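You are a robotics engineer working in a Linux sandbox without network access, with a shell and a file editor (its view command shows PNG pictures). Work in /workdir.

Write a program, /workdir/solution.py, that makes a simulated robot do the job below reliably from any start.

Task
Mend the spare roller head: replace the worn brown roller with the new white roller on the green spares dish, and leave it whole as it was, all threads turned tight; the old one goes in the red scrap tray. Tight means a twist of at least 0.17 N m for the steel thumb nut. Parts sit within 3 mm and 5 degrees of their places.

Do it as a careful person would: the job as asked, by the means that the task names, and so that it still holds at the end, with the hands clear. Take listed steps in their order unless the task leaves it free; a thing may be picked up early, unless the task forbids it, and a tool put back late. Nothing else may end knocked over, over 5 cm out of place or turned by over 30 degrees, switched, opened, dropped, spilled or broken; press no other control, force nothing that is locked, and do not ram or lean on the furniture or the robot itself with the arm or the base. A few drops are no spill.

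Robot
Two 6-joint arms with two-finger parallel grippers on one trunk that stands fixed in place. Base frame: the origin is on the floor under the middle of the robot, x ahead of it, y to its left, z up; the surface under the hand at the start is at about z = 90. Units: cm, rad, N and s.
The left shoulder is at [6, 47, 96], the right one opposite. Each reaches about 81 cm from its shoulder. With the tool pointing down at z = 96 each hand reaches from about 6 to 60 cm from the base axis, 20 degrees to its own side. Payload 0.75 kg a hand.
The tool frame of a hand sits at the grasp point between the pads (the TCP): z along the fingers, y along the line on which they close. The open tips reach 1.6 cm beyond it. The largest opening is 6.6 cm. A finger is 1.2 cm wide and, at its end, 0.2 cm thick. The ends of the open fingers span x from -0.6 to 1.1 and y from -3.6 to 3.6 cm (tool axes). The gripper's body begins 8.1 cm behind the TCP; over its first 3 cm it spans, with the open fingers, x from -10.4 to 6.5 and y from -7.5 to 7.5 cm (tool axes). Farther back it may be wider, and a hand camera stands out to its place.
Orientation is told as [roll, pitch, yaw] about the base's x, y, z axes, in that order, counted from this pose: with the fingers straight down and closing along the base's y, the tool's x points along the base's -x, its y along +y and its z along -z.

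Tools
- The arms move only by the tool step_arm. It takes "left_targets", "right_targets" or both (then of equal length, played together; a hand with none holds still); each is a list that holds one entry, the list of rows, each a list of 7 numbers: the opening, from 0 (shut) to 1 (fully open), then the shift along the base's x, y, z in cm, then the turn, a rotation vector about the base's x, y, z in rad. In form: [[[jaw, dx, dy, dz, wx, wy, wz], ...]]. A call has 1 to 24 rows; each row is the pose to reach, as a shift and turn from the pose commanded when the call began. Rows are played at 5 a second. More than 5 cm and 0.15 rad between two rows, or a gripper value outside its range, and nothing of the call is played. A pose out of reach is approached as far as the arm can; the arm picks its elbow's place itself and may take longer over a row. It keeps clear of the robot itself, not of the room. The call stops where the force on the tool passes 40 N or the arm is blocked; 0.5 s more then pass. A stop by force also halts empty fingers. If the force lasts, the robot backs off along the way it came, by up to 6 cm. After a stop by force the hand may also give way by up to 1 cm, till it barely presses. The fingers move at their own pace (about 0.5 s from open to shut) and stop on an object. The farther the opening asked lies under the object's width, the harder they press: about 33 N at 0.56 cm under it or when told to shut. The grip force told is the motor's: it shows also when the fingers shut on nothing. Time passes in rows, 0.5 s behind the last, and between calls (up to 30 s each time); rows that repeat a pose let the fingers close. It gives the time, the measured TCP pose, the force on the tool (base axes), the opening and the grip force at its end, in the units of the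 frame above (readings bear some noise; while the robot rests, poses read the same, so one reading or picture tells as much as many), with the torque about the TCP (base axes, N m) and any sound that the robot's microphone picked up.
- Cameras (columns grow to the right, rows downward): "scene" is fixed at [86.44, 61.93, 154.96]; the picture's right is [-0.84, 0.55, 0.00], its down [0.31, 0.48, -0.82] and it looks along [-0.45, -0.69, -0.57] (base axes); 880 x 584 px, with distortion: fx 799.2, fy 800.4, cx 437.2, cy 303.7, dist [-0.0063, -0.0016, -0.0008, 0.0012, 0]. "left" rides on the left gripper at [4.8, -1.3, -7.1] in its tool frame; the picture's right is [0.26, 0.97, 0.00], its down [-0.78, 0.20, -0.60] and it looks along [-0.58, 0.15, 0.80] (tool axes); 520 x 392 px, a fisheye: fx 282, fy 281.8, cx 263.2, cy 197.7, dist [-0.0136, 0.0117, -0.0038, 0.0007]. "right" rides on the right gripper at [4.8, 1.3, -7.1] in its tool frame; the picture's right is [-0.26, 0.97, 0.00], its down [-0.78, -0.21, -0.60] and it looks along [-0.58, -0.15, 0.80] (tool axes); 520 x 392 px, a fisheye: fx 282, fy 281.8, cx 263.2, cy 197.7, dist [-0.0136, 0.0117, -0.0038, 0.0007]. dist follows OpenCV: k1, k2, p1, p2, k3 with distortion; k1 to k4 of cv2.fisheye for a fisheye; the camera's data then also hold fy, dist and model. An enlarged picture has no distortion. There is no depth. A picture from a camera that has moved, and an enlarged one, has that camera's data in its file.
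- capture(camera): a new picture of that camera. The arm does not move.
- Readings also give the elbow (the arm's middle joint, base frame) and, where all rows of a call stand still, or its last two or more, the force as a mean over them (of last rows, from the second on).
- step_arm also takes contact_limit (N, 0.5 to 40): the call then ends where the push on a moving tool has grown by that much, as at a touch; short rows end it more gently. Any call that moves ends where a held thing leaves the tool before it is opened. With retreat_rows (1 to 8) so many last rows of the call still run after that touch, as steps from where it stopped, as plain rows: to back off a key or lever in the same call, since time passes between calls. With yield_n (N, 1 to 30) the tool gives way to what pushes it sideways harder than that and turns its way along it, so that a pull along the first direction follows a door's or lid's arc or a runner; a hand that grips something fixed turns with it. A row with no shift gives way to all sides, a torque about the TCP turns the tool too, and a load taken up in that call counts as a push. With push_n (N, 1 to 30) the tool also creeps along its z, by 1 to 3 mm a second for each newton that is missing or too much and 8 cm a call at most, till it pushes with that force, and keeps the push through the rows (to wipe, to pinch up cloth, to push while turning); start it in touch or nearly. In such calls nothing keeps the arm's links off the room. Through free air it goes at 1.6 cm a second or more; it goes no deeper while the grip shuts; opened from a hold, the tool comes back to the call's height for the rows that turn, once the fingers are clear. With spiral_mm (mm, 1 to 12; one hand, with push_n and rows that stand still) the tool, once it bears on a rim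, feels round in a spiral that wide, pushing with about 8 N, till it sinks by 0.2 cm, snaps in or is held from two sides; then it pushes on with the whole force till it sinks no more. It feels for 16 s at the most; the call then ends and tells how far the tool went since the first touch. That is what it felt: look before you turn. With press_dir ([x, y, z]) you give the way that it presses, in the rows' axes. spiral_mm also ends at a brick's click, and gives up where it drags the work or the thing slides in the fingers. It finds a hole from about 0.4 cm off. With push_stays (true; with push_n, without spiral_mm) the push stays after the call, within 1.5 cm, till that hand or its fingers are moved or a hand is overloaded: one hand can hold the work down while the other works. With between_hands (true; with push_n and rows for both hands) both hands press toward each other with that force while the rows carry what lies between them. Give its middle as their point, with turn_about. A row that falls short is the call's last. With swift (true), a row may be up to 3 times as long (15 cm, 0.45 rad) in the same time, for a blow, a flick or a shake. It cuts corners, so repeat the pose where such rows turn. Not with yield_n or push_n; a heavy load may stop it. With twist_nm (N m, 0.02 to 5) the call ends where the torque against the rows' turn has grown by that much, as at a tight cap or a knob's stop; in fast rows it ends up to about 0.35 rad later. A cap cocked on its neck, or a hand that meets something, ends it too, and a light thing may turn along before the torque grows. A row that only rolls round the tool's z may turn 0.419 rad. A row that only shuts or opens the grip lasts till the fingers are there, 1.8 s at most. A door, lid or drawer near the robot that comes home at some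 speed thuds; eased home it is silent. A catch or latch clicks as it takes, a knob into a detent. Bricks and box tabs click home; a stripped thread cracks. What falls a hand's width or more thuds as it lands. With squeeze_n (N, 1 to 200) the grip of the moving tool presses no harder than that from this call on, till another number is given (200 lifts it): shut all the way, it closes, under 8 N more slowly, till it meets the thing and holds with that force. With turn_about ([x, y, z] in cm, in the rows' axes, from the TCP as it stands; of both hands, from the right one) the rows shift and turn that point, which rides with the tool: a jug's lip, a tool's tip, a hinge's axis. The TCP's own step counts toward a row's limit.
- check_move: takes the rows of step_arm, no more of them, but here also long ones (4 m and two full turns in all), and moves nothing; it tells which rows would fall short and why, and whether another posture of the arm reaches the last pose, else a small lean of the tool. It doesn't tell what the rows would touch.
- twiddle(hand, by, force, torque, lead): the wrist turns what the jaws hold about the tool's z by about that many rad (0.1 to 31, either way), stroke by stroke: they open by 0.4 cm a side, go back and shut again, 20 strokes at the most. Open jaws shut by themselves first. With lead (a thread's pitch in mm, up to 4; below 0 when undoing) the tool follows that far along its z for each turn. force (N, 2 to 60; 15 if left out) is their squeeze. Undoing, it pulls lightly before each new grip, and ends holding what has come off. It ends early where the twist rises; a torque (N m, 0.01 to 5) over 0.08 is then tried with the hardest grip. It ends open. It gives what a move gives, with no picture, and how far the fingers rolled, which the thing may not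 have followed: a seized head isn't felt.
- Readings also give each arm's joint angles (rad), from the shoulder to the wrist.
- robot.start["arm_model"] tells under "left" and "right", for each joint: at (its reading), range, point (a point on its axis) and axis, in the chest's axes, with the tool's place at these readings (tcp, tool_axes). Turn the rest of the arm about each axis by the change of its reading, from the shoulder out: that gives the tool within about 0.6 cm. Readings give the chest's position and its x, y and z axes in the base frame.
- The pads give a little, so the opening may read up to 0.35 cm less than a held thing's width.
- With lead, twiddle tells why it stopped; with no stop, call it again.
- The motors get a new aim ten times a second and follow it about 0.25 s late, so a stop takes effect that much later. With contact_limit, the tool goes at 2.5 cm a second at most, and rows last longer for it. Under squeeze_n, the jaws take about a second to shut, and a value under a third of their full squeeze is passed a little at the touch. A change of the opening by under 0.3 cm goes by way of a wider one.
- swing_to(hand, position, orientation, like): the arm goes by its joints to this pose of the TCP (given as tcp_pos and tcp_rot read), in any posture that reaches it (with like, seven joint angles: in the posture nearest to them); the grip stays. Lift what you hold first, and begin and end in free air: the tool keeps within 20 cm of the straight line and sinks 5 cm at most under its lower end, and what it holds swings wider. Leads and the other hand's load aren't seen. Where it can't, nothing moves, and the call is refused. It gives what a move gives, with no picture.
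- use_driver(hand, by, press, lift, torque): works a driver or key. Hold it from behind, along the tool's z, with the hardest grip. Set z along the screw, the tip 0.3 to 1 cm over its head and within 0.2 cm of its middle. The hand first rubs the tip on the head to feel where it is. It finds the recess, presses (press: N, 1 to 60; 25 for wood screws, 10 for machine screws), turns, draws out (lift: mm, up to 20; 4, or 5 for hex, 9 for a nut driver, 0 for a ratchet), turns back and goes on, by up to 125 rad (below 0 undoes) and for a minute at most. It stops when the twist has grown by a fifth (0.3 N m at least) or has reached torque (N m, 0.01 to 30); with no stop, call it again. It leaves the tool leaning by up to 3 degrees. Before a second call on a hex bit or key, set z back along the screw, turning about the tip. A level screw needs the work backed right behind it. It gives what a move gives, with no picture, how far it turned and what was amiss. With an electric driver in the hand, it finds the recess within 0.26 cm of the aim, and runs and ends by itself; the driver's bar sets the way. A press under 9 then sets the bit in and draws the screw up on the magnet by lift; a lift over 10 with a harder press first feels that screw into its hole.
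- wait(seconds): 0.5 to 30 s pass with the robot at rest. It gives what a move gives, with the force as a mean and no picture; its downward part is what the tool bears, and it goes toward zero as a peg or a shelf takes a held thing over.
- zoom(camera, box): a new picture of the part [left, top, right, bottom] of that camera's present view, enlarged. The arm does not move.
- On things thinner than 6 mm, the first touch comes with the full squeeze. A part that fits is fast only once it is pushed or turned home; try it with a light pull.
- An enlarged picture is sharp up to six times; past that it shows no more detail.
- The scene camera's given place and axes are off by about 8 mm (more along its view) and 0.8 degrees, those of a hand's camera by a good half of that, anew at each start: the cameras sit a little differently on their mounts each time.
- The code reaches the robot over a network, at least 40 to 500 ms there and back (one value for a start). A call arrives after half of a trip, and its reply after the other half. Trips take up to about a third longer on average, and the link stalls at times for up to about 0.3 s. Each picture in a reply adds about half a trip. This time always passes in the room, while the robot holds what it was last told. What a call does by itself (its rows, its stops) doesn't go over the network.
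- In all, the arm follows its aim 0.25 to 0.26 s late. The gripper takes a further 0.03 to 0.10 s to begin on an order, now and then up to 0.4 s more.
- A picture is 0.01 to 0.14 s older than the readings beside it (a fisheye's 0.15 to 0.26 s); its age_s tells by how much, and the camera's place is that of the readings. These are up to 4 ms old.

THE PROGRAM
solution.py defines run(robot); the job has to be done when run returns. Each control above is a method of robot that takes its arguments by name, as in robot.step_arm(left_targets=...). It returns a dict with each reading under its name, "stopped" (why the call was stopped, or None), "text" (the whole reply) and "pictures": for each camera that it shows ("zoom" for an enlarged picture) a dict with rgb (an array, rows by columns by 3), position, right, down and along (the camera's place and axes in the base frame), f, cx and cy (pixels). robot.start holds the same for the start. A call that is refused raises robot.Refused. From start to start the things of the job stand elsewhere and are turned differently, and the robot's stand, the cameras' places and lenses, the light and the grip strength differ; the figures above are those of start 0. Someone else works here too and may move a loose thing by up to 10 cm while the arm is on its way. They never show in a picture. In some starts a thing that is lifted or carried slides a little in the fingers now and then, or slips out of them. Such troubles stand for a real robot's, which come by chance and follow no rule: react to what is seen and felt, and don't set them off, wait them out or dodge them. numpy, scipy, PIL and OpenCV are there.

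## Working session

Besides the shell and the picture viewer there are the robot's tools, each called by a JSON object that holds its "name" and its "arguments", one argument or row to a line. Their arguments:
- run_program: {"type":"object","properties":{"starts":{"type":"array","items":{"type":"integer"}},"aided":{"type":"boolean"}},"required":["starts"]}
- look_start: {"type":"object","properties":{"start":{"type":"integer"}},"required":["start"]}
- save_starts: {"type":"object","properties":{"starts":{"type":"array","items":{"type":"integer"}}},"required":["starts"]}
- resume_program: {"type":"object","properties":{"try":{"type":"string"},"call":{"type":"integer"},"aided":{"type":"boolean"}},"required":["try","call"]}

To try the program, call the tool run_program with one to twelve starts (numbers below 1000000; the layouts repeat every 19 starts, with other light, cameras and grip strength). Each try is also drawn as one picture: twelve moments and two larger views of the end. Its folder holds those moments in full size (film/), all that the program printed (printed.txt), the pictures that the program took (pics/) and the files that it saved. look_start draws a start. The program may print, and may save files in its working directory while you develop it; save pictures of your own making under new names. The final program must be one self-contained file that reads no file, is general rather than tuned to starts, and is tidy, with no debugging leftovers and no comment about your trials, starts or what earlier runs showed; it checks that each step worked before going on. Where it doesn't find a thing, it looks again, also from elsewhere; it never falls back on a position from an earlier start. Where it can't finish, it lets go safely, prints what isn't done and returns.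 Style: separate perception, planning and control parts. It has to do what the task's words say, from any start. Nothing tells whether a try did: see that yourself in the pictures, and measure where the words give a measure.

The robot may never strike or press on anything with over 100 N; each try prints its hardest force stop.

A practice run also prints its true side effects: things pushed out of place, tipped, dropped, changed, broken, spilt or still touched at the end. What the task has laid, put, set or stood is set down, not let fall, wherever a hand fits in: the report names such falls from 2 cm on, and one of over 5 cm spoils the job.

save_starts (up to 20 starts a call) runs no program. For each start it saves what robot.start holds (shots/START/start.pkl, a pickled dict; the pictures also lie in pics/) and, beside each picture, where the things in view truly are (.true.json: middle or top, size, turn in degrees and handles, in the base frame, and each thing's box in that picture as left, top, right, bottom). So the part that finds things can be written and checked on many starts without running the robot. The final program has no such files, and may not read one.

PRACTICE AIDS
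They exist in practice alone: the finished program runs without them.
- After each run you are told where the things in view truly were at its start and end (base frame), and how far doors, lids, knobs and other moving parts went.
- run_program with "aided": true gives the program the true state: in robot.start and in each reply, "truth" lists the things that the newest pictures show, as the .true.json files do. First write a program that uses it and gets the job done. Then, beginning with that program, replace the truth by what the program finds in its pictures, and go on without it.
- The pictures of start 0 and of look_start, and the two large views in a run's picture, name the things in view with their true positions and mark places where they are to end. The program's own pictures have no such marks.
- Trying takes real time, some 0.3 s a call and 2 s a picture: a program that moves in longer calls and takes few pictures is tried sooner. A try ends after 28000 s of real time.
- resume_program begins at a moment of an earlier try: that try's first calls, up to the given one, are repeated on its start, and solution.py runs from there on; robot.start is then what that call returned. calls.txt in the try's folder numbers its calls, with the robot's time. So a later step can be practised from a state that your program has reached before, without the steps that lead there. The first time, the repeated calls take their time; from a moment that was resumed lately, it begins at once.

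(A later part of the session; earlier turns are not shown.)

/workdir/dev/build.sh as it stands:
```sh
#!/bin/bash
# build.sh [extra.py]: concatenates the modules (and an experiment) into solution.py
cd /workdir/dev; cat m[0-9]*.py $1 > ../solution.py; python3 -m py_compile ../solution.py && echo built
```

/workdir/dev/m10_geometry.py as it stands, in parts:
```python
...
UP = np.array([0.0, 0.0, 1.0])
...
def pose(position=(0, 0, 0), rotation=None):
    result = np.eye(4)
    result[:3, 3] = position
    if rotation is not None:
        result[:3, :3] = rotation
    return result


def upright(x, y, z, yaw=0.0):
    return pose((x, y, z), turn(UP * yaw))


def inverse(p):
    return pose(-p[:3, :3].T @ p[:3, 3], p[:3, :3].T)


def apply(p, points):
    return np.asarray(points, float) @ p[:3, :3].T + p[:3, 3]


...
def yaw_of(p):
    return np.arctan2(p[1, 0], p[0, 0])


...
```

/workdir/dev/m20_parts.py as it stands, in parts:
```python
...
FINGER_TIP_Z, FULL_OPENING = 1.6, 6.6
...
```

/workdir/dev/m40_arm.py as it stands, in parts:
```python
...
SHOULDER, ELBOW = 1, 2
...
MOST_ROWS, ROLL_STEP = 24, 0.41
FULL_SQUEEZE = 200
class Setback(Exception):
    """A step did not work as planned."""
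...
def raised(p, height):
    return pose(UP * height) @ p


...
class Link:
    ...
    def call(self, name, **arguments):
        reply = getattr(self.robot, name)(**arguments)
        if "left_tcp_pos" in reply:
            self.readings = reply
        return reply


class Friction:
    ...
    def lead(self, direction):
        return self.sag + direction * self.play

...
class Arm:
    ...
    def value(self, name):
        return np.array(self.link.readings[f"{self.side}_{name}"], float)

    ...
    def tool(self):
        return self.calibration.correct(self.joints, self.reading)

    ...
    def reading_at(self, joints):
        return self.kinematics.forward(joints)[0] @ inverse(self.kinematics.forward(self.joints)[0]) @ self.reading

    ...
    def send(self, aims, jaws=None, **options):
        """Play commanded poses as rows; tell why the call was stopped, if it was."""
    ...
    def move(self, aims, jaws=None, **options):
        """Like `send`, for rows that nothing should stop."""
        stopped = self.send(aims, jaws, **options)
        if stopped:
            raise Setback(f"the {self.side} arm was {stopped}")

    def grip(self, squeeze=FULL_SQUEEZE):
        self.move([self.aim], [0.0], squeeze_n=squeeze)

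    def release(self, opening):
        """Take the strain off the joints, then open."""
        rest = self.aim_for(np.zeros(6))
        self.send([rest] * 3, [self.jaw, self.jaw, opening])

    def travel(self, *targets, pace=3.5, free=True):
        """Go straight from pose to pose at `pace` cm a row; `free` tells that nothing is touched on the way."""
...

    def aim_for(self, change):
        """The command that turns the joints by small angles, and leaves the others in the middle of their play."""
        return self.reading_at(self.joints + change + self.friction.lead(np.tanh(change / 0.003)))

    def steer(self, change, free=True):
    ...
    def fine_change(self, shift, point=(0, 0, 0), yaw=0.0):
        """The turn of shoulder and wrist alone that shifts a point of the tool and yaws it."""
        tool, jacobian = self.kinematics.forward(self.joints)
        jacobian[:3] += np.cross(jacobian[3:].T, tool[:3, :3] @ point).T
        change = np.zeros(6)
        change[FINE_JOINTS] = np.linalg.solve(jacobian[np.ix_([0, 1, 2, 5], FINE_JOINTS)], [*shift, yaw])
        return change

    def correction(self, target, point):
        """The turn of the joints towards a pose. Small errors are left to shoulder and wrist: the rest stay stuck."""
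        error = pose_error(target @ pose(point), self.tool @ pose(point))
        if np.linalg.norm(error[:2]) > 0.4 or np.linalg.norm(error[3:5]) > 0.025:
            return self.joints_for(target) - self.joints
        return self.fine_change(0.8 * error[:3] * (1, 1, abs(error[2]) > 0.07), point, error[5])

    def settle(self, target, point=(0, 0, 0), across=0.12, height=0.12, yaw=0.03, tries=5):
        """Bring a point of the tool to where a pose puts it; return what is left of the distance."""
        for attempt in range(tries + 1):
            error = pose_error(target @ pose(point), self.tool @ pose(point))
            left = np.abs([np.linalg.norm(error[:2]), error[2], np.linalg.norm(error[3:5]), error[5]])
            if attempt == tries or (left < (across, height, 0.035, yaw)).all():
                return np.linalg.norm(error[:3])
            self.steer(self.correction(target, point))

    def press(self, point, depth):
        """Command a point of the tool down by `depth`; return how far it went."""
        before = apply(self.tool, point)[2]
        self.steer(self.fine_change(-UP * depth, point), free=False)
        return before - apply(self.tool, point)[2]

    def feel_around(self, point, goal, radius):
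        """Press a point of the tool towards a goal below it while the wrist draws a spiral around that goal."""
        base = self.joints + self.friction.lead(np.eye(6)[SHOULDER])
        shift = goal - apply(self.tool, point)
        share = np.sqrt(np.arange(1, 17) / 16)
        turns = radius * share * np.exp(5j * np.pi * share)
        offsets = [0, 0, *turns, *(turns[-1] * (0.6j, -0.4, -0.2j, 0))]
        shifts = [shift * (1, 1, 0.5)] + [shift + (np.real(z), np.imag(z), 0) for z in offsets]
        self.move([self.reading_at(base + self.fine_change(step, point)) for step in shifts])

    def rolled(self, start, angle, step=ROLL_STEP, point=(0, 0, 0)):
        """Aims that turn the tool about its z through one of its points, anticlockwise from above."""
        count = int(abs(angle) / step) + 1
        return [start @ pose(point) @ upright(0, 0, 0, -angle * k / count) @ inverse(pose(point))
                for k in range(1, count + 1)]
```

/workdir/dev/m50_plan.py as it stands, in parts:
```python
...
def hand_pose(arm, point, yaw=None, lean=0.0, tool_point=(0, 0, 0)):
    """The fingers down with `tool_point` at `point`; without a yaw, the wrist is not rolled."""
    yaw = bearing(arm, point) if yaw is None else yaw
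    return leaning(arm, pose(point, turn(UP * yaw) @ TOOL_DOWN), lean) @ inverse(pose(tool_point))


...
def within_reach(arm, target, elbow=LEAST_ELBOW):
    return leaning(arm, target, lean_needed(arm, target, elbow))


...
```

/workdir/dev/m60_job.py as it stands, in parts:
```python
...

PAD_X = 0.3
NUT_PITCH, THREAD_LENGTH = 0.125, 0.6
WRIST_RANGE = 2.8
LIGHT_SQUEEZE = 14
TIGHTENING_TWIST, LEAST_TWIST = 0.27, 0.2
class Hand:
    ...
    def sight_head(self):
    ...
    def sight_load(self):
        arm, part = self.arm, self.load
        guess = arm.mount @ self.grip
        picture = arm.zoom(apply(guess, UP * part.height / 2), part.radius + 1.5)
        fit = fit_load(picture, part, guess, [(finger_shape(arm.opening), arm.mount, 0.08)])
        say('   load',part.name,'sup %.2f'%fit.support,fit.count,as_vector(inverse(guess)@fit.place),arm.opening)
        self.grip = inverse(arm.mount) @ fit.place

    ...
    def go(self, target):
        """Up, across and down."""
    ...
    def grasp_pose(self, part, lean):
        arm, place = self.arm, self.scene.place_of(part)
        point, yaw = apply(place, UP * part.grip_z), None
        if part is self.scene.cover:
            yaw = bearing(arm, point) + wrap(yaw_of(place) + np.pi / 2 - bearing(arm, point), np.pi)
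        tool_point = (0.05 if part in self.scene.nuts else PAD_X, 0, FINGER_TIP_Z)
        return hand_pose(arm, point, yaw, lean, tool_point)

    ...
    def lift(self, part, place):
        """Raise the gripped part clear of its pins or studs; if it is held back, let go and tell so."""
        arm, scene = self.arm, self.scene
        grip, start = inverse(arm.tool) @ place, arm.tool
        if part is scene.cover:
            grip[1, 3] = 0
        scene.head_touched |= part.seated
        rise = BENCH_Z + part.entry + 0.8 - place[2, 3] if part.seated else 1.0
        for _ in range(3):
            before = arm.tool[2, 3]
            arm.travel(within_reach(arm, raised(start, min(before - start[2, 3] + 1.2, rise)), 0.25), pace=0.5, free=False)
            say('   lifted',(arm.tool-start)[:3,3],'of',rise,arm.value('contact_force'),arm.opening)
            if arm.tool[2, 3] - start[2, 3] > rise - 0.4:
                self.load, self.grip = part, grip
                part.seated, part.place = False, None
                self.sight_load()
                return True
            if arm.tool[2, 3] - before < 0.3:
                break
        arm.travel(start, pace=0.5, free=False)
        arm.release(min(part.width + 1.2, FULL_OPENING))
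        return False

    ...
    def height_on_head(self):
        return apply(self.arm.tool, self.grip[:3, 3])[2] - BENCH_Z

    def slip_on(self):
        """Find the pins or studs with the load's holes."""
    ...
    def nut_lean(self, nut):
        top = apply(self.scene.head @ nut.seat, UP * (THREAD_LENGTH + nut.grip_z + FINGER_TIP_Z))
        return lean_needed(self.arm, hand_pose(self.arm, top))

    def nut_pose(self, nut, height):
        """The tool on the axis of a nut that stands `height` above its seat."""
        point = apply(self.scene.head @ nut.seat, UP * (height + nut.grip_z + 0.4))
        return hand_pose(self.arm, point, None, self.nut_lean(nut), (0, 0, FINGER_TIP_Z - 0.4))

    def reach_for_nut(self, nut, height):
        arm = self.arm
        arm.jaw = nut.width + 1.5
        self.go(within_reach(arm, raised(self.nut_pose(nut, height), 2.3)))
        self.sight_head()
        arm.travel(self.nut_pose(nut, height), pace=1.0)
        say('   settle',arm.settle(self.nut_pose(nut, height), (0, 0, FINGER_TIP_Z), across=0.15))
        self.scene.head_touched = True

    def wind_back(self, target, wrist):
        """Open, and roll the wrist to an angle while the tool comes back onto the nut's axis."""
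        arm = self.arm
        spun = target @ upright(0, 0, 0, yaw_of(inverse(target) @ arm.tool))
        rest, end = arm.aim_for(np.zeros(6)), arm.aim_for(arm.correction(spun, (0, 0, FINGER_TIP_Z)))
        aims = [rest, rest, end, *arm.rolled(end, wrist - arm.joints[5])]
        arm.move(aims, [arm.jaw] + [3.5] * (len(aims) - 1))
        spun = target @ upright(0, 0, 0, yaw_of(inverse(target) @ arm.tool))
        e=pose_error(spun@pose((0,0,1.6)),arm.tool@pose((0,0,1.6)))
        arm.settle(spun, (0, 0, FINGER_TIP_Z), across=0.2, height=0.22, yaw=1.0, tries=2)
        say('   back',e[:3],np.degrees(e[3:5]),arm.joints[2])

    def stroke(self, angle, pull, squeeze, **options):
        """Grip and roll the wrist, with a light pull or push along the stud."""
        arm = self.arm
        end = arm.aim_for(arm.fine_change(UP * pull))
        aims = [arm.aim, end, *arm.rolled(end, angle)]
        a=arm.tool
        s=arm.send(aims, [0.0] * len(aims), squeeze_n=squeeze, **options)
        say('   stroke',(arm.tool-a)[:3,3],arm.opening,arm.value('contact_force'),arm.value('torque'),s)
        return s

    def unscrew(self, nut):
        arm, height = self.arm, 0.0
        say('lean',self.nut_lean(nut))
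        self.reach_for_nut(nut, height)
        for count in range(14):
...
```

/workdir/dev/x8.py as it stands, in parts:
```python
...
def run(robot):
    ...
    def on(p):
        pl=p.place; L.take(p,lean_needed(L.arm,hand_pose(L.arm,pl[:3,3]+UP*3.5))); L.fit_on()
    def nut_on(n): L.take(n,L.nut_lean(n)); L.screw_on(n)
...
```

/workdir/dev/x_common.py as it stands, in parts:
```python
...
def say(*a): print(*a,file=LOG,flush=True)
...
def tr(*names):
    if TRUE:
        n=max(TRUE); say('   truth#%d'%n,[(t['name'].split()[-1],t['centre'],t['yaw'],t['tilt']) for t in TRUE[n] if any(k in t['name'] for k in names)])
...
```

```bash
cd /workdir; for s in 4 6; do echo "== $s"; grep -v -E "^   (truth)" runs/020_start$s/log.txt | awk '/CHECKPOINT 1/{f=1} f' | cut -c1-170; done
```

```text
== 4
CHECKPOINT 1 call 36 t 86.3 real 252
lean 0.13
   head sup 0.57 [ 0.114 -0.031  0.208] [-0.824 -0.292  0.014]
   settle 0.13433192333772484
   back [ 0.084  0.004 -0.251] [ 0.308 -0.073] 0.602
   stroke [-0.09  -0.163 -0.042] 2.45 [ 0.5 -1.8 -0.1] [ 0.5   0.1  -0.07] None
   stroke [0.204 0.114 0.32 ] 2.41 [-1.7  1.3 -4.3] [ 0.    0.   -0.09] None
   back [-0.024 -0.044 -0.192] [0.057 0.03 ] 0.59
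   stroke [ 0.075 -0.186  0.33 ] 2.4 [ 3.7 -6.   0.8] [-0.03 -0.03 -0.05] None
   back [-0.08   0.092 -0.077] [0.365 0.321] 0.595
   stroke [-0.013 -0.059  0.337] 2.39 [-0.2 -1.3 -3.9] [ 0.03  0.03 -0.09] None
   back [-0.046 -0.087 -0.001] [0.034 0.393] 0.604
   stroke [-0.178 -0.197  0.276] 2.42 [ 4.8 -9.4  4.4] [ 0.09  0.05 -0.06] None
   back [-0.08   0.052  0.216] [0.082 0.912] 0.609
   stroke [-0.171 -0.182  0.238] 2.37 [ 0.2 -1.4 -2. ] [-0.08 -0.08 -0.07] None
   back [-0.034  0.061 -0.184] [0.277 1.447] 0.604
   stroke [-0.137 -0.116  0.16 ] 2.4 [ 1.4 -1.  -1.3] [ 0.05  0.16 -0.06] None
   back [-0.216  0.012 -0.281] [0.329 0.225] 0.539
   stroke [0.248 0.161 0.631] 2.35 [-2.3  5.5 -4.3] [-0.03 -0.12 -0.01] None
   back [-0.103 -0.015 -0.392] [ 0.173 -1.061] 0.489
   lifted [ 0.109 -0.141  1.52 ] of 1.2000000000000028 [ 3.5 -4.6  0.6] 0.03
   load thumb nut sup 0.51 25 [-0.013 -0.199 -0.017 -0.004  0.001  0.   ] 0.03
   went 0.7217750950745199
   went 0.07892970362740925
CHECKPOINT 2 call 73 t 175.2 real 390
   head sup 0.49 [-0.033  0.101 -0.138] [-0.142  0.364  0.906]
   settle 0.42220419200656534
   gripped cover 5.29 32.6
   lifted [ 0.044 -0.039  1.54 ] of 2.700000000000003 [-6.5  9.5 -5.4] 5.29
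   lifted [ 0.088 -0.111  3.225] of 2.700000000000003 [-6.1  7.5 -4.8] 5.29
   load cover sup 0.55 764 [ 0.016 -0.032  0.048 -0.007 -0.01   0.001] 5.29
   went 0.42791105911538807
   went 0.005407514223790599
CHECKPOINT 3 call 92 t 200.2 real 425
   head sup 0.73 [ 0.103 -0.017 -0.054] [-0.29   0.107  0.063]
   settle 0.12584255293895513
   gripped rotor plate 1.44 33.0
   lifted [ 0.057 -0.037  1.68 ] of 1.2999999999999972 [-5.4  6.7 -2.3] 1.44
   load rotor plate sup 0.75 378 [ 0.065 -0.023  0.05   0.011 -0.004  0.001] 1.44
   went 0.4277242834442774
   went 0.03969484270000123
CHECKPOINT 4 call 106 t 218.9 real 456
   head sup 0.73 [-0.003  0.017 -0.01 ] [-0.066  0.416 -0.042]
   settle 0.12428872856397115
   gripped roller 1.48 32.5
   lifted [0.049 0.016 1.058] of 3.5 [ 2.7 -4.3  0.2] 1.48
   lifted [-0.022  0.046  2.031] of 3.5 [-0.2  1.  -2.4] 1.48
   lifted [-0.074  0.087  2.932] of 3.5 [-2.1  1.9 -2.5] 1.48
SETBACK the roller does not lift
== 6
CHECKPOINT 1 call 36 t 83.6 real 241
lean 0.06
   head sup 0.50 [0.054 0.007 0.057] [-0.28   0.15   0.188]
   settle 0.15114238110724382
   back [ 0.159 -0.138  0.169] [ 0.196 -1.052] 0.592
   stroke [-0.127 -0.081 -0.01 ] 2.41 [-0.3  0.8 -0.1] [ 0.46  0.03 -0.03] None
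   stroke [-0.077  0.129  0.19 ] 2.42 [ 4.  -5.9  3.3] [ 0.1   0.06 -0.03] None
   back [ 0.06  -0.111 -0.368] [ 0.555 -0.405] 0.588
   stroke [-0.223 -0.093  0.509] 2.36 [ 6.3 -6.7  3.8] [ 0.09 -0.03 -0.09] None
   back [-0.052 -0.018 -0.178] [0.549 0.371] 0.597
   stroke [-0.246 -0.17   0.298] 2.35 [-0.4 -0.4 -3.7] [-0.02  0.11 -0.06] None
   back [ 0.018 -0.031 -0.287] [0.208 0.743] 0.59
   stroke [-0.123 -0.134  0.329] 2.37 [-0.8  1.2 -8. ] [-0.1  -0.09 -0.07] None
   back [ 0.117 -0.097 -0.337] [-0.019  0.751] 0.576
   stroke [-0.143 -0.264  0.088] 2.4 [ 1.1 -1.7 -5.2] [-0.09 -0.07 -0.03] None
   back [ 0.082 -0.049 -0.248] [-0.447  1.251] 0.574
   stroke [-0.154 -0.184  0.428] 2.37 [-3.9  3.8 -8.1] [-0.12 -0.05 -0.09] None
   back [-0.068  0.026 -0.322] [0.38  0.257] 0.524
   stroke [-1.092 -0.893  0.398] 0.02 [ 0.7 -1.2  0.5] [ 0.01 -0.03  0.01] stopped in row 14 (left hand): the held thing left the tool; the commanded pose is now the meas
   back [-0.222 -0.158 -0.06 ] [0.276 0.174] 0.572
   lifted [-0.052  0.049  0.075] of 1.2000000000000028 [ -6.2   8.2 -16.7] 1.9
   back [-2.075 -1.62  -0.578] [0.683 2.168] 0.504
   stroke [-3.219 -2.782  0.091] 0.01 [-1.2  1.9  0.7] [ 0.04  0.08 -0.03] None
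   back [4.204 2.896 1.04 ] [ 0.148 -2.857] 0.565
   lifted [0.525 0.692 1.15 ] of 1.2000000000000028 [-10.    7.5  -0.4] 0.01
   load thumb nut sup 0.06 75 [ 0.145  0.111  0.041 -0.001  0.008  0.   ] 0.01
   went 0.49910895746467077
   went 0.015895750581293555
CHECKPOINT 2 call 93 t 201.0 real 430
   head sup 0.48 [ 0.539  1.08  -0.092] [ 0.025  0.683 -5.146]
   settle 0.6038473053663821
   gripped cover 5.31 33.2
   lifted [-0.03   0.15   0.634] of 2.700000000000003 [-7.6  5.  -9.5] 5.31
   lifted [-0.058  0.09   1.135] of 2.700000000000003 [ -5.9   4.  -11. ] 5.31
   lifted [-0.069  0.003  1.593] of 2.700000000000003 [ -6.3   3.7 -13.4] 5.31
SETBACK the cover does not lift
```

```bash
cd /workdir/dev; python3 - <<'EOF'
s=open('m40_arm.py').read()
a=s.index("    def feel_around(")
s=s[:a]+'''    def feel_around(self, point, goal, radius):
        """Press a point of the tool towards a goal below it while the wrist draws a spiral around that goal."""
        base = self.joints + self.friction.lead(np.eye(6)[SHOULDER])
        shift = goal - apply(self.tool, point)
        share = np.sqrt(np.arange(1, 17) / 16)
        turns = radius * share * np.exp(5j * np.pi * share)
        offsets = np.r_[0, 0, turns, turns[-1] * np.array([0.6j, -0.4, -0.2j, 0])]
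        shifts = [shift * (1, 1, 0.5)] + [shift + (z.real, z.imag, 0) for z in offsets]
        self.move([self.reading_at(base + self.fine_change(step, point)) for step in shifts])

    def rolled(self, command, angle, point, step=ROLL_STEP):
        """Aims that roll the wrist on from commanded joint angles, anticlockwise from above, about a point of the tool."""
        count = int(abs(angle) / step) + 1
        start, aims = apply(self.reading_at(command), point), []
        for k in range(count + 1):
            joints = command + np.eye(6)[5] * angle * k / count
            drift = apply(self.reading_at(joints), point) - start
            aims.append(self.reading_at(joints - self.fine_change(drift, point)))
        return aims
'''
s=s.replace('''    def aim_for(self, change):
        """The command that turns the joints by small angles, and leaves the others in the middle of their play."""
        return self.reading_at(self.joints + change + self.friction.lead(np.tanh(change / 0.003)))
''','''    def command_for(self, change):
        """The command that turns some joints by small angles, and leaves the others in the middle of their play."""
        return self.joints + change + self.friction.lead(np.tanh(change / 0.003))

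    def aim_for(self, change):
        return self.reading_at(self.command_for(change))
''')
s=s.replace('''            if attempt == tries or (left < (across, height, 0.035, yaw)).all():
''','''            say('      s',error[:3],np.degrees(error[3:]),'j2 %.2f'%self.joints[2],self.friction.sag[1:3]*1e3,self.friction.play[1:3]*1e3)
            if attempt == tries or (left < (across, height, 0.035, yaw)).all():
''')
open('m40_arm.py','w').write(s)

s=open('m60_job.py').read()
s=s.replace("PAD_X = 0.3\n","PAD_X = 0.35\nPAD = np.array([PAD_X, 0, FINGER_TIP_Z - 0.4])\n")
s=s.replace('''        tool_point = (0.05 if part in self.scene.nuts else PAD_X, 0, FINGER_TIP_Z)
        return hand_pose(arm, point, yaw, lean, tool_point)''','''        return hand_pose(arm, point, yaw, lean, (PAD_X, 0, FINGER_TIP_Z))''')
a=s.index("        for _ in range(3):\n            before = arm.tool[2, 3]"); b=s.index("        arm.travel(start, pace=0.5, free=False)")
s=s[:a]+'''        while True:
            before = arm.tool[2, 3]
            step = min(before - start[2, 3] + 1.4, rise + 0.3)
            arm.travel(within_reach(arm, raised(start, step), 0.25), pace=0.5, free=False)
            say('   lifted',(arm.tool-start)[:3,3],'of',rise,arm.value('contact_force'),arm.opening)
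            if arm.tool[2, 3] - start[2, 3] > rise - 0.4:
                self.load, self.grip = part, grip
                part.seated, part.place = False, None
                self.sight_load()
                return True
            if arm.tool[2, 3] - before < 0.3:
                break
'''+s[b:]
a=s.index("    def nut_pose(")
s=s[:a]+'''    def nut_pose(self, nut, height):
        """The tool on the axis of a nut that stands `height` above its seat."""
        point = apply(self.scene.head @ nut.seat, UP * (height + nut.grip_z + 0.4))
        return hand_pose(self.arm, point, None, self.nut_lean(nut), PAD)

    def reach_for_nut(self, nut, height):
        arm = self.arm
        arm.jaw = nut.width + 1.5
        self.go(within_reach(arm, raised(self.nut_pose(nut, height), 2.3)))
        self.sight_head()
        arm.travel(self.nut_pose(nut, height), pace=1.0)
        say('   settle',arm.settle(self.nut_pose(nut, height), PAD, across=0.15))
        self.scene.head_touched = True

    def as_rolled(self, target):
        """A pose turned about the pads' middle to where the wrist is rolled now."""
        return target @ pose(PAD) @ upright(0, 0, 0, yaw_of(inverse(target) @ self.arm.tool)) @ pose(-PAD)

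    def wind_back(self, target, wrist):
        """Open, and roll the wrist to an angle while the tool comes back onto the nut's axis."""
        arm = self.arm
        rest, command = arm.aim_for(np.zeros(6)), arm.command_for(arm.correction(self.as_rolled(target), PAD))
        aims = [rest, rest, *arm.rolled(command, wrist - arm.joints[5], PAD)]
        arm.move(aims, [arm.jaw] + [3.6] * (len(aims) - 1))
        arm.settle(self.as_rolled(target), PAD, across=0.2, height=0.22, yaw=1.0, tries=3)

    def stroke(self, angle, bias, squeeze, **options):
        """Grip and roll the wrist; the command stands `bias` above the middle of the joints' play."""
        arm = self.arm
        command = arm.command_for(np.zeros(6)) + arm.fine_change(UP * bias)
        aims = [arm.aim, *arm.rolled(command, angle, PAD)]
        a=apply(arm.tool,PAD)
        s=arm.send(aims, [0.0] * len(aims), squeeze_n=squeeze, **options)
        say('   stroke',apply(arm.tool,PAD)-a,arm.opening,arm.value('contact_force'),arm.value('torque'),'%.2f'%arm.joints[5],s and s[:90])
        return s

    def unscrew(self, nut):
        arm, height = self.arm, 0.0
        say('lean',self.nut_lean(nut))
        self.reach_for_nut(nut, height)
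        for count in range(14):
            self.wind_back(self.nut_pose(nut, height), -WRIST_RANGE)
            if count == 0:
                self.stroke(0.5, 0.0, FULL_SQUEEZE)
            self.stroke(WRIST_RANGE - arm.joints[5], 0.1 if count < 4 else -0.2, LIGHT_SQUEEZE)
            height = min(height + NUT_PITCH * WRIST_RANGE / np.pi, THREAD_LENGTH)
            if count >= 6:
                self.wind_back(self.nut_pose(nut, height), 0.0)
                arm.grip()
                if self.lift(nut, raised(self.scene.head @ nut.seat, height)):
                    return
        raise Setback("a thumb nut does not come off")

    def screw_on(self, nut):
        arm, height = self.arm, THREAD_LENGTH
        self.slip_on()
        say('   went',arm.press(self.grip[:3, 3], 0.4),self.height_on_head())
        self.load, nut.seated = None, True
        self.stroke(-WRIST_RANGE - arm.joints[5], -0.7, LIGHT_SQUEEZE)
        for _ in range(10):
            self.wind_back(self.nut_pose(nut, height), WRIST_RANGE)
            self.arm.link.call('capture',camera='scene'); tr('nut')
            if self.stroke(-2 * WRIST_RANGE, -0.2, LIGHT_SQUEEZE, twist_nm=0.12):
                break
            height = max(height - NUT_PITCH * WRIST_RANGE / np.pi, 0.0)
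        self.wind_back(self.nut_pose(nut, 0.0), 0.0)

    def tighten(self, nut):
        arm = self.arm
        for twist in (TIGHTENING_TWIST, TIGHTENING_TWIST, LEAST_TWIST, LEAST_TWIST):
            self.reach_for_nut(nut, 0.0)
            arm.grip()
            j=arm.joints[5]
            stopped = arm.send(arm.rolled(arm.command_for(np.zeros(6)), -0.8, PAD, 0.1), twist_nm=twist)
            say('   tighten',twist,arm.joints[5]-j,stopped,arm.value('torque'),arm.value('grasp_force'))
            arm.release(nut.width + 1.5)
            if stopped and "torque" in stopped:
                return
        raise Setback("a thumb nut does not get tight")
'''
open('m60_job.py','w').write(s)
s=open('x8.py').read()
s=s.replace("hand_pose(L.arm,pl[:3,3]+UP*3.5))","hand_pose(L.arm,pl[:3,3]+UP*3.5),0.6)")
open('x8.py','w').write(s)
EOF
./build.sh "x_common.py x8.py"
```

```text
built
```

{"name": "run_program", "arguments": {
  "starts": [0,4,6,13,5,10],
  "aided": true
}}

```text
start 0: the program ran to its end; ended at 228 s after 109 calls; force stops 0; side effects: none; picture: runs/021_start0/film.png
truly, at the start (base frame, cm): white roller middle [39.2, 1.2, 91.1], turned -51.0 degrees; white roller middle [39.1, 13.2, 94.7], turned -90.0 degrees; white roller middle [39.1, 16.8, 94.7], turned -90.0 degrees; black rotor plate middle [38.0, 15.0, 96.8], turned -90.0 degrees; clear head cover middle [38.0, 15.0, 97.0], turned -90.0 degrees; steel thumb nut middle [38.0, 20.2, 98.2], turned -90.0 degrees; steel thumb nut middle [38.0, 9.8, 98.2], turned -90.0 degrees; worn brown roller middle [35.9, 15.0, 94.7], turned -90.0 degrees; red scrap tray top [34.8, -7.7, 90.4], turned -96.0 degrees; red scrap tray middle [34.8, -7.7, 91.2], turned -96.0 degrees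; spare roller head middle [38.0, 15.0, 94.2], turned -90.0 degrees; green spares dish middle [32.5, 2.9, 90.4], turned -85.0 degrees; pump plug middle [50.7, -32.7, 107.0], turned -90.0 degrees; laptop memory module middle [63.6, 9.3, 90.5], turned 72.0 degrees; memory module middle [65.1, 11.0, 90.2], turned -99.0 degrees; memory module middle [68.3, 13.7, 90.1], turned -99.0 degrees
truly, at the end (base frame, cm): white roller middle [39.2, 1.2, 91.1], turned -51.0 degrees; white roller middle [39.0, 13.2, 94.7], turned -90.0 degrees; white roller middle [39.0, 16.8, 94.7], turned -90.0 degrees; black rotor plate middle [33.9, 33.8, 91.0], turned -91.0 degrees; clear head cover middle [42.9, 39.1, 90.4], turned -91.0 degrees; steel thumb nut middle [34.0, 26.8, 90.8], turned -14.0 degrees; steel thumb nut middle [41.0, 27.0, 90.8], turned -7.0 degrees; worn brown roller middle [39.8, 52.7, 90.7], turned 132.0 degrees; red scrap tray top [34.8, -7.7, 90.4], turned -96.0 degrees; pump plug middle [50.7, -32.7, 107.0], turned -90.0 degrees; spare roller head middle [37.9, 15.0, 94.2], turned -90.0 degrees; memory module middle [67.9, 42.2, 91.9], turned -116.0 degrees; memory module middle [68.5, 41.0, 91.9], turned -116.0 degrees; memory module middle [68.8, 39.1, 93.3], turned -116.0 degrees; slotted board rack middle [69.4, 40.3, 91.5], turned -116.0 degrees; memory module middle [69.9, 38.7, 92.0], turned -116.0 degrees

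start 4: the program ran to its end; ended at 618 s after 354 calls; force stops 0; side effects: none; picture: runs/021_start4/film.png
truly, at the start (base frame, cm): white roller middle [49.3, 10.4, 91.1], turned 84.0 degrees; black rotor plate middle [38.0, 5.0, 96.8], turned -90.0 degrees; clear head cover middle [38.0, 5.0, 97.0], turned -90.0 degrees; steel thumb nut middle [38.0, 10.2, 98.2], turned -90.0 degrees; steel thumb nut middle [38.0, -0.2, 98.2], turned -90.0 degrees; worn brown roller middle [35.9, 5.0, 94.7], turned -90.0 degrees; red scrap tray top [37.4, -17.9, 90.4], turned -90.0 degrees; green spares dish middle [37.0, -7.7, 90.4], turned -101.0 degrees; spare roller head middle [38.0, 5.0, 94.2], turned -90.0 degrees; red scrap tray middle [37.4, -17.9, 91.2], turned -90.0 degrees; pump plug middle [50.7, -42.7, 107.0], turned -90.0 degrees; laptop memory module middle [63.6, -0.7, 90.5], turned 72.0 degrees; memory module middle [65.1, 1.0, 90.2], turned -99.0 degrees
truly, at the end (base frame, cm): white roller middle [35.8, 5.0, 94.7], turned 71.0 degrees; white roller middle [38.9, 3.2, 94.7], turned -90.0 degrees; white roller middle [39.0, 6.8, 94.7], turned -91.0 degrees; black rotor plate middle [37.9, 5.0, 96.8], turned -90.0 degrees; clear head cover middle [37.8, 4.9, 97.0], turned -90.0 degrees; steel thumb nut middle [38.0, 10.2, 98.2], turned -52.0 degrees; steel thumb nut middle [37.8, -0.2, 98.4], turned -171.0 degrees; worn brown roller middle [33.8, 30.9, 91.1], turned -65.0 degrees; red scrap tray top [37.4, -17.9, 90.4], turned -90.0 degrees; spare roller head middle [37.9, 5.0, 94.2], turned -91.0 degrees; green spares dish middle [37.0, -7.7, 90.4], turned -101.0 degrees; pump plug middle [50.7, -42.7, 107.0], turned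 -90.0 degrees; laptop memory module middle [63.6, -0.7, 90.5], turned 72.0 degrees; red scrap tray middle [37.4, -17.9, 91.2], turned -90.0 degrees; memory module middle [65.1, 1.0, 90.2], turned -99.0 degrees; memory module middle [68.3, 3.6, 90.1], turned -99.0 degrees

start 6: the program ran to its end; ended at 458 s after 266 calls; force stops 0; side effects: ph cover is still touched; picture: runs/021_start6/film.png
truly, at the start (base frame, cm): white roller middle [53.4, 11.9, 91.1], turned 167.0 degrees; white roller middle [44.1, 8.2, 94.7], turned -90.0 degrees; white roller middle [44.1, 11.8, 94.7], turned -90.0 degrees; black rotor plate middle [43.0, 10.0, 96.8], turned -90.0 degrees; clear head cover middle [43.0, 10.0, 97.0], turned -90.0 degrees; steel thumb nut middle [43.0, 15.2, 98.2], turned -90.0 degrees; steel thumb nut middle [43.0, 4.8, 98.2], turned -90.0 degrees; worn brown roller middle [40.9, 10.0, 94.7], turned -90.0 degrees; red scrap tray top [49.3, -10.1, 90.4], turned -101.0 degrees; green spares dish middle [39.6, -6.2, 90.4], turned -84.0 degrees; spare roller head middle [43.0, 10.0, 94.2], turned -90.0 degrees; red scrap tray middle [49.3, -10.1, 91.2], turned -101.0 degrees; pump plug middle [55.7, -37.7, 107.0], turned -90.0 degrees
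truly, at the end (base frame, cm): white roller middle [40.7, 10.1, 94.7], turned 157.0 degrees; white roller middle [43.8, 8.2, 94.7], turned -91.0 degrees; white roller middle [43.9, 11.8, 94.7], turned -91.0 degrees; black rotor plate middle [42.8, 10.0, 96.8], turned -91.0 degrees; clear head cover middle [42.8, 10.1, 97.0], turned -91.0 degrees; steel thumb nut middle [39.1, 21.9, 90.8], turned -24.0 degrees; steel thumb nut middle [42.7, 4.8, 98.6], turned 40.0 degrees; worn brown roller middle [38.9, 36.1, 91.1], turned -64.0 degrees; red scrap tray top [49.3, -10.1, 90.4], turned -101.0 degrees; spare roller head middle [42.8, 10.0, 94.2], turned -91.0 degrees; green spares dish middle [39.6, -6.2, 90.4], turned -84.0 degrees; red scrap tray middle [49.3, -10.1, 91.2], turned -101.0 degrees; laptop memory module middle [68.6, 4.3, 90.5], turned 72.0 degrees; pump plug middle [55.7, -37.7, 107.0], turned -90.0 degrees; memory module middle [70.1, 6.0, 90.2], turned -99.0 degrees; memory module middle [73.3, 8.7, 90.1], turned -99.0 degrees

start 13: the program ran to its end; ended at 607 s after 258 calls; force stops 0; side effects: none; picture: runs/021_start13/film.png
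truly, at the start (base frame, cm): white roller middle [35.1, -0.3, 91.1], turned -5.0 degrees; white roller middle [39.1, 11.8, 94.7], turned -90.0 degrees; black rotor plate middle [38.0, 10.0, 96.8], turned -90.0 degrees; clear head cover middle [38.0, 10.0, 97.0], turned -90.0 degrees; steel thumb nut middle [38.0, 15.2, 98.2], turned -90.0 degrees; steel thumb nut middle [38.0, 4.8, 98.2], turned -90.0 degrees; worn brown roller middle [35.9, 10.0, 94.7], turned -90.0 degrees; red scrap tray top [43.3, -12.4, 90.4], turned -75.0 degrees; green spares dish middle [33.3, -7.0, 90.4], turned -89.0 degrees; spare roller head middle [38.0, 10.0, 94.2], turned -90.0 degrees; red scrap tray middle [43.3, -12.4, 91.2], turned -75.0 degrees; pump plug middle [50.7, -37.7, 107.0], turned -90.0 degrees; laptop memory module middle [63.6, 4.3, 90.5], turned 72.0 degrees; memory module middle [65.1, 6.0, 90.2], turned -99.0 degrees; memory module middle [68.3, 8.7, 90.1], turned -99.0 degrees; flow cell middle [71.8, 22.2, 94.3], turned -112.0 degrees
truly, at the end (base frame, cm): white roller middle [35.7, 10.1, 94.7], turned 2.0 degrees; white roller middle [38.8, 8.2, 94.7], turned -92.0 degrees; white roller middle [38.9, 11.8, 94.7], turned -92.0 degrees; black rotor plate middle [37.8, 10.0, 96.8], turned -91.0 degrees; clear head cover middle [37.9, 10.1, 97.0], turned -92.0 degrees; steel thumb nut middle [34.0, 22.1, 90.8], turned -17.0 degrees; steel thumb nut middle [37.7, 4.8, 98.2], turned -47.0 degrees; worn brown roller middle [33.8, 36.0, 91.1], turned -61.0 degrees; red scrap tray top [43.3, -12.4, 90.4], turned -75.0 degrees; spare roller head middle [37.8, 10.0, 94.2], turned -92.0 degrees; green spares dish middle [33.3, -7.0, 90.4], turned -89.0 degrees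; red scrap tray middle [43.3, -12.4, 91.2], turned -75.0 degrees; pump plug middle [50.7, -37.7, 107.0], turned -90.0 degrees; laptop memory module middle [63.6, 4.3, 90.5], turned 72.0 degrees; memory module middle [65.1, 6.0, 90.2], turned -99.0 degrees; memory module middle [68.3, 8.7, 90.1], turned -99.0 degrees

start 5: the program ran to its end; ended at 339 s after 171 calls; force stops 0; side effects: none; picture: runs/021_start5/film.png
truly, at the start (base frame, cm): white roller middle [52.9, 7.2, 91.1], turned 156.0 degrees; black rotor plate middle [48.0, 20.0, 96.8], turned -90.0 degrees; clear head cover middle [48.0, 20.0, 97.0], turned -90.0 degrees; steel thumb nut middle [48.0, 25.2, 98.2], turned -90.0 degrees; steel thumb nut middle [48.0, 14.8, 98.2], turned -90.0 degrees; worn brown roller middle [45.9, 20.0, 94.7], turned -90.0 degrees; red scrap tray top [50.7, -3.1, 90.4], turned -86.0 degrees; spare roller head middle [48.0, 20.0, 94.2], turned -90.0 degrees; green spares dish middle [45.3, 7.8, 90.4], turned -86.0 degrees; pump plug middle [60.7, -27.7, 107.0], turned -90.0 degrees; red scrap tray middle [50.7, -3.1, 91.2], turned -86.0 degrees
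truly, at the end (base frame, cm): white roller middle [45.9, 20.0, 94.7], turned 165.0 degrees; white roller middle [49.0, 18.2, 94.7], turned -90.0 degrees; white roller middle [49.0, 21.8, 94.7], turned -90.0 degrees; black rotor plate middle [48.0, 19.9, 96.8], turned -90.0 degrees; clear head cover middle [53.1, 44.2, 90.4], turned -90.0 degrees; steel thumb nut middle [44.1, 32.1, 90.8], turned -18.0 degrees; steel thumb nut middle [51.1, 32.0, 90.8], turned -3.0 degrees; worn brown roller middle [44.0, 46.2, 91.1], turned -58.0 degrees; red scrap tray top [50.7, -3.1, 90.4], turned -86.0 degrees; spare roller head middle [48.0, 20.0, 94.2], turned -90.0 degrees; memory module middle [77.9, 47.2, 91.9], turned -116.0 degrees; memory module middle [78.5, 46.0, 91.9], turned -116.0 degrees; memory module middle [78.8, 44.1, 93.3], turned -116.0 degrees; slotted board rack middle [79.4, 45.3, 91.5], turned -116.0 degrees; memory module middle [79.9, 43.7, 92.0], turned -116.0 degrees; memory module middle [81.9, 45.3, 91.9], turned -116.0 degrees

start 10: the program ran to its end; ended at 380 s after 217 calls; force stops 0; side effects: none; picture: runs/021_start10/film.png
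truly, at the start (base frame, cm): white roller middle [48.5, 3.3, 91.1], turned 56.0 degrees; white roller middle [34.1, 3.2, 94.7], turned -90.0 degrees; white roller middle [34.1, 6.8, 94.7], turned -90.0 degrees; black rotor plate middle [33.0, 5.0, 96.8], turned -90.0 degrees; clear head cover middle [33.0, 5.0, 97.0], turned -90.0 degrees; steel thumb nut middle [33.0, 10.2, 98.2], turned -90.0 degrees; steel thumb nut middle [33.0, -0.2, 98.2], turned -90.0 degrees; worn brown roller middle [30.9, 5.0, 94.7], turned -90.0 degrees; red scrap tray top [42.1, -9.5, 90.4], turned -101.0 degrees; green spares dish middle [27.7, -12.0, 90.4], turned -89.0 degrees; spare roller head middle [33.0, 5.0, 94.2], turned -90.0 degrees; red scrap tray middle [42.1, -9.5, 91.2], turned -101.0 degrees; pump plug middle [45.7, -42.7, 107.0], turned -90.0 degrees; laptop memory module middle [58.6, -0.7, 90.5], turned 72.0 degrees; memory module middle [60.1, 1.0, 90.2], turned -99.0 degrees; memory module middle [63.3, 3.7, 90.1], turned -99.0 degrees
truly, at the end (base frame, cm): white roller middle [28.8, 6.3, 94.7], turned 27.0 degrees; white roller middle [31.1, 3.5, 94.7], turned -111.0 degrees; white roller middle [32.4, 6.8, 94.7], turned -112.0 degrees; black rotor plate middle [30.8, 5.6, 96.8], turned -112.0 degrees; clear head cover middle [30.8, 5.6, 97.0], turned -111.0 degrees; steel thumb nut middle [29.0, 17.0, 90.8], turned -19.0 degrees; steel thumb nut middle [28.8, 0.7, 98.8], turned -24.0 degrees; worn brown roller middle [28.7, 30.9, 91.1], turned -65.0 degrees; red scrap tray top [42.1, -9.5, 90.4], turned -101.0 degrees; spare roller head middle [30.7, 5.6, 94.2], turned -111.0 degrees; green spares dish middle [27.7, -12.0, 90.4], turned -89.0 degrees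; red scrap tray middle [42.1, -9.5, 91.2], turned -101.0 degrees; pump plug middle [45.7, -42.7, 107.0], turned -90.0 degrees; laptop memory module middle [58.6, -0.7, 90.5], turned 72.0 degrees; memory module middle [60.1, 1.0, 90.2], turned -99.0 degrees; memory module middle [63.3, 3.7, 90.1], turned -99.0 degrees
```

```bash
cd /workdir; grep -v -E "^   (truth)|^      s " runs/021_start4/log.txt | awk '/CHECKPOINT 1 /{f=1} f' | cut -c1-190
```

```text
CHECKPOINT 1 call 41 t 91.2 real 167
lean 0.13
   head sup 0.57 [ 0.07  -0.004  0.04 ] [-0.434 -0.203  0.033]
   settle 0.28432608433202416
   stroke [-0.013  0.021 -0.025] 2.43 [ 4.4 -7.1  3.7] [ 0.58 -0.04 -0.04] -2.30 None
   stroke [ 0.025 -0.023 -0.063] 2.37 [ 0.5 -4.5 -0.4] [ 0.04  0.01 -0.04] 2.79 None
   stroke [ 0.09  -0.168  0.26 ] 2.4 [ 2.3 -3.4  0. ] [-0.09 -0.05 -0.05] 2.79 None
   stroke [-0.042 -0.133  0.17 ] 2.42 [ 3.4 -3.2 -0.3] [-0.09 -0.09 -0.05] 2.79 None
   stroke [0.091 0.076 0.148] 2.41 [ 3.5 -6.3  0.7] [ 0.08  0.   -0.06] 2.79 None
   stroke [-0.017  0.01   0.131] 2.4 [-3.6  5.4 -0.2] [ 0.   -0.1  -0.08] 2.79 None
   stroke [ 0.046 -0.124 -0.026] 2.38 [-0.2  2.2  0. ] [-0.1  -0.09 -0.06] 2.79 None
   stroke [-0.043 -0.054  0.037] 2.38 [ 0.6 -1.7  0.5] [ 0.1  -0.01 -0.04] 2.79 None
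   lifted [ 0.01  -0.078  1.735] of 1.2000000000000028 [-1.5  0.  -1.2] 2.39
   load thumb nut sup 0.61 169 [-0.156 -0.017  0.048 -0.015 -0.006 -0.   ] 2.39
   went 0.32741791842049395
   went -0.011890038203759445
CHECKPOINT 2 call 83 t 185.0 real 289
   head sup 0.48 [ 0.006 -0.014 -0.094] [-0.331  0.152  0.492]
   settle 0.12773494779590328
   gripped cover 5.28 32.8
   lifted [ 0.006 -0.009  1.581] of 2.700000000000003 [-5.6  8.1 -3. ] 5.28
   lifted [ 0.017 -0.028  3.104] of 2.700000000000003 [-5.   6.5 -4.7] 5.28
   load cover sup 0.55 755 [ 0.008 -0.11   0.008 -0.002 -0.002  0.007] 5.28
   went 0.23200593311383955
CHECKPOINT 3 call 99 t 206.9 real 324
   head sup 0.74 [ 0.026  0.05  -0.034] [-0.231 -0.001  0.178]
   settle 0.09835440744378908
   gripped rotor plate 1.45 33.0
   lifted [ 0.006 -0.016  1.932] of 1.2999999999999972 [-5.   8.6 -1.9] 1.45
   load rotor plate sup 0.76 381 [ 0.032 -0.053  0.011  0.007 -0.004  0.001] 1.45
   went 0.2515671689796761
CHECKPOINT 4 call 114 t 226.6 real 347
   head sup 0.73 [ 0.03  -0.013  0.054] [-0.003  0.361 -0.075]
   settle 0.1584260198556652
   gripped roller 1.48 33.1
   lifted [-0.027 -0.005  1.142] of 3.5 [-0.7  2.  -2.3] 1.48
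   lifted [-0.065  0.007  2.104] of 3.5 [-0.5 -0.2 -2.3] 1.48
   lifted [-0.026 -0.035  3.665] of 3.5 [-3.   4.7 -2. ] 1.48
   load roller sup 0.69 116 [ 0.127 -0.073 -0.128 -0.01  -0.017 -0.   ] 1.48
   went 0.41579721307427064
   went 0.00943960302267044
CHECKPOINT 5 call 130 t 248.3 real 374
   part new roller sup 0.78 173 [ 0.035  0.028 -0.037 -0.001  0.003  0.   ]
   settle 0.23778221934667476
   gripped new roller 1.48 33.4
   lifted [ 0.052 -0.052  1.331] of 1.0 [-3.7  4.  -2.1] 1.48
   load new roller sup 0.58 104 [ 0.163 -0.127 -0.156  0.023  0.013  0.   ] 1.48
   load new roller sup 0.51 105 [-0.008  0.002  0.012 -0.001  0.003  0.   ] 1.48
   head sup 0.74 [0.032 0.02  0.06 ] [-0.13   0.491  0.075]
   hover [ 0.022 -0.009  0.299  0.019  0.019 -0.239] felt [ 0.137 -0.05  -0.625  0.026  0.03  -0.231]
   gap 2.0754975883350766 [ 2.2 -2.9  1.7]
   gap 1.1931114277139527 [ 0.8 -1.9  1.6]
   gap 0.42316704796081117 [ 1.4 -1.3  2.9]
   gap 0.11723219841518917 [ 1.  -2.2  2.3]
   went 0.35211025713878996
   went 0.010437708589563499
   gap -0.2453157673131643
CHECKPOINT 6 call 155 t 281.6 real 412
   part rotor plate sup 0.83 506 [ 0.007 -0.04   0.019  0.001  0.002 -0.034]
   settle 0.07765489873215607
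   gripped rotor plate 1.43 32.9
   lifted [-0.064 -0.081  1.11 ] of 1.0 [ 0.3 -0.6 -3.7] 1.43
   load rotor plate sup 0.79 344 [0.034 0.078 0.058 0.005 0.003 0.004] 1.43
   load rotor plate sup 0.73 343 [-0.007 -0.001 -0.001 -0.001  0.002 -0.001] 1.43
   head sup 0.78 [ 0.048  0.015 -0.025] [ 0.004  0.084 -0.053]
   hover [ 0.05  -0.037  0.242  0.     0.018  0.   ] felt [ 0.053  0.063 -0.382  0.012  0.024  0.005]
   gap 0.11796044488943114 [-0.6  0.6 -0.1]
   went 0.05020292115545999
   gap 0.06775752373397115
CHECKPOINT 7 call 173 t 307.0 real 441
   part cover sup 0.44 895 [ 0.128  0.002 -0.025 -0.006  0.004  0.006]
   settle 0.09245636524313505
   gripped cover 5.3 32.7
   lifted [ 0.026 -0.036  1.231] of 1.0 [ 0.6  0.3 -4.1] 5.3
   load cover sup 0.59 751 [ 0.026  0.     0.045 -0.008  0.001  0.002] 5.3
   load cover sup 0.58 747 [-0.009  0.005 -0.01   0.003 -0.005 -0.001] 5.3
   head sup 0.49 [-0.12   0.023  0.025] [ 0.142 -0.013  0.171]
   hover [0.011 0.082 0.09  0.006 0.001 0.004] felt [ 0.031  0.046 -0.427  0.013  0.005  0.008]
   gap 1.4734297851935736 [-2.2  2.9 -0.7]
   gap 0.29585958674954327 [ 5.6 -9.4  1.4]
   gap 0.10203069548809651 [ 4.4 -6.5  3.8]
   went -3.680963691010675e-05
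   gap 0.10206750512500662
CHECKPOINT 8 call 195 t 337.9 real 481
   part thumb nut sup 0.62 195 [-0.023  0.103  0.172 -0.001 -0.001 -0.   ]
   settle 0.1396589517456787
   gripped thumb nut 2.34 33.0
   lifted [-0.    -0.001  1.256] of 1.0 [ 0.6 -1.3 -3.5] 2.34
   load thumb nut sup 0.55 151 [ 0.13   0.05  -0.02  -0.015 -0.013  0.   ] 2.34
   load thumb nut sup 0.61 145 [ 0.015 -0.019 -0.175 -0.006  0.    -0.   ] 2.34
   head sup 0.48 [ 0.158 -0.056 -0.046] [ 0.169  0.059 -0.119]
   hover [ 0.086  0.059  0.576 -0.012 -0.002 -0.015] felt [ 0.064 -0.004 -0.482 -0.001  0.01  -0.008]
   went -0.009211621248738311 7.927654964967445
   stroke [ 0.179 -0.186 -0.053] 2.41 [ 3.7 -6.5  2.3] [0.1  0.04 0.09] -2.79 None
   stroke [-0.03  -0.022 -0.303] 2.42 [-1.   1.6 -2.1] [0.01 0.03 0.03] -2.78 None
   stroke [0.06  0.002 0.072] 2.39 [-4.7  6.3  1.4] [-0.04 -0.01  0.02] -2.79 None
   stroke [-0.041  0.061 -0.247] 2.39 [-0.3 -0.3  0.4] [-0.05 -0.01  0.07] -2.80 None
   stroke [ 0.001  0.01  -0.085] 2.39 [-3.5  5.6 -5.2] [0.04 0.02 0.05] -2.79 None
   stroke [-0.002  0.093 -0.012] 2.46 [-2.4  4.1 -4.3] [-0.02  0.   -0.05] 2.63 stopped in row 3 (left hand): the torque grew by the amount asked; the commanded pose is n
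CHECKPOINT 9 call 237 t 420.8 real 597
   head sup 0.52 [-0.11   0.008 -0.002] [-0.127 -0.78  -0.545]
   settle 0.08031812555319529
   tighten 0.27 -0.787 None [0.1  0.38 0.08] 32.2
   head sup 0.52 [-0.078  0.003 -0.061] [-0.162 -0.435 -0.068]
   settle 0.3476837943442603
   tighten 0.27 -0.782 None [0.05 0.45 0.12] 32.8
   head sup 0.50 [ 0.1    0.088 -0.028] [0.003 0.298 0.686]
   settle 0.3707400102970696
   tighten 0.2 -0.787 None [0.05 0.26 0.12] 33.2
   head sup 0.51 [ 0.012 -0.024  0.003] [-0.242 -0.11  -0.393]
   settle 0.07375154544786593
   tighten 0.2 -0.642 stopped in row 10 (left hand): the torque grew by the amount asked; the commanded pose is now the measured one [ 0.   -0.04 -0.1 ] 32.9
CHECKPOINT 10 call 277 t 474.5 real 719
   part thumb nut sup 0.63 193 [-0.055  0.067 -0.056 -0.003  0.001  0.   ]
   settle 0.09150324990960912
   gripped thumb nut 2.38 32.8
   lifted [-0.151  0.056  1.227] of 1.0 [ 0.5  0.2 -2.7] 2.38
   load thumb nut sup 0.56 165 [-0.042  0.072  0.115  0.014  0.002  0.   ] 2.38
   load thumb nut sup 0.60 166 [ 0.067 -0.013 -0.058 -0.002 -0.021  0.   ] 2.38
   head sup 0.56 [ 0.032  0.058 -0.038] [ 0.06   1.308 -0.361]
   hover [-0.017  0.013  0.215  0.012 -0.01  -0.033] felt [ 0.129  0.085 -0.375  0.024 -0.003 -0.029]
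   went -0.009382323772200607 8.033942080612889
   stroke [ 0.199 -0.118 -0.044] 2.41 [-0.3  0.6 -1.4] [-0.07 -0.1   0.01] -2.79 None
   stroke [ 0.242 -0.075 -0.017] 2.37 [ 0.6 -0.5 -6.6] [-0.27 -0.04  0.04] -2.78 None
   stroke [ 0.22   0.032 -0.012] 2.4 [ 0.4  0.3 -1.6] [-0.17  0.01  0.09] -2.79 None
   stroke [ 0.141  0.082 -0.067] 2.45 [1.1 0.5 0. ] [-0.07 -0.01  0.07] -2.79 None
   stroke [ 0.144  0.131 -0.042] 2.37 [-0.1  1.5  0. ] [-0.03  0.    0.08] -2.79 None
   stroke [ 0.112  0.105 -0.037] 2.39 [-0.2  0.8 -1.5] [-0.09 -0.01  0.05] -2.79 None
   stroke [ 0.188 -0.064  0.01 ] 2.42 [ 1.8  0.4 -1.1] [-0.17 -0.03  0.03] -2.77 None
   stroke [ 0.135  0.07  -0.005] 2.42 [ 1.7 -0.7  1.3] [ 0.1   0.07 -0.11] 0.82 stopped in row 8 (left hand): the torque grew by the amount asked; the commanded pose is n
CHECKPOINT 11 call 322 t 571.4 real 1053
   head sup 0.53 [-0.029 -0.009  0.07 ] [-0.04  -0.068 -0.086]
   settle 0.13498612818617015
   tighten 0.27 -0.782 None [ 0.06 -0.07  0.27] 33.1
   head sup 0.53 [-0.019 -0.01   0.003] [-0.022  0.254 -0.106]
   settle 0.12305824492091987
   tighten 0.27 -0.787 None [0.13 0.04 0.23] 33.2
   head sup 0.53 [-0.011 -0.013  0.03 ] [ 0.099 -0.11   0.107]
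   settle 0.12466830947270897
   tighten 0.2 -0.786 None [-0.06 -0.11  0.23] 33.0
   head sup 0.53 [0.033 0.022 0.027] [-0.036  0.046 -0.205]
   settle 0.10705489125232416
   tighten 0.2 -0.783 None [-0.03 -0.07  0.19] 32.7
SETBACK a thumb nut does not get tight
```

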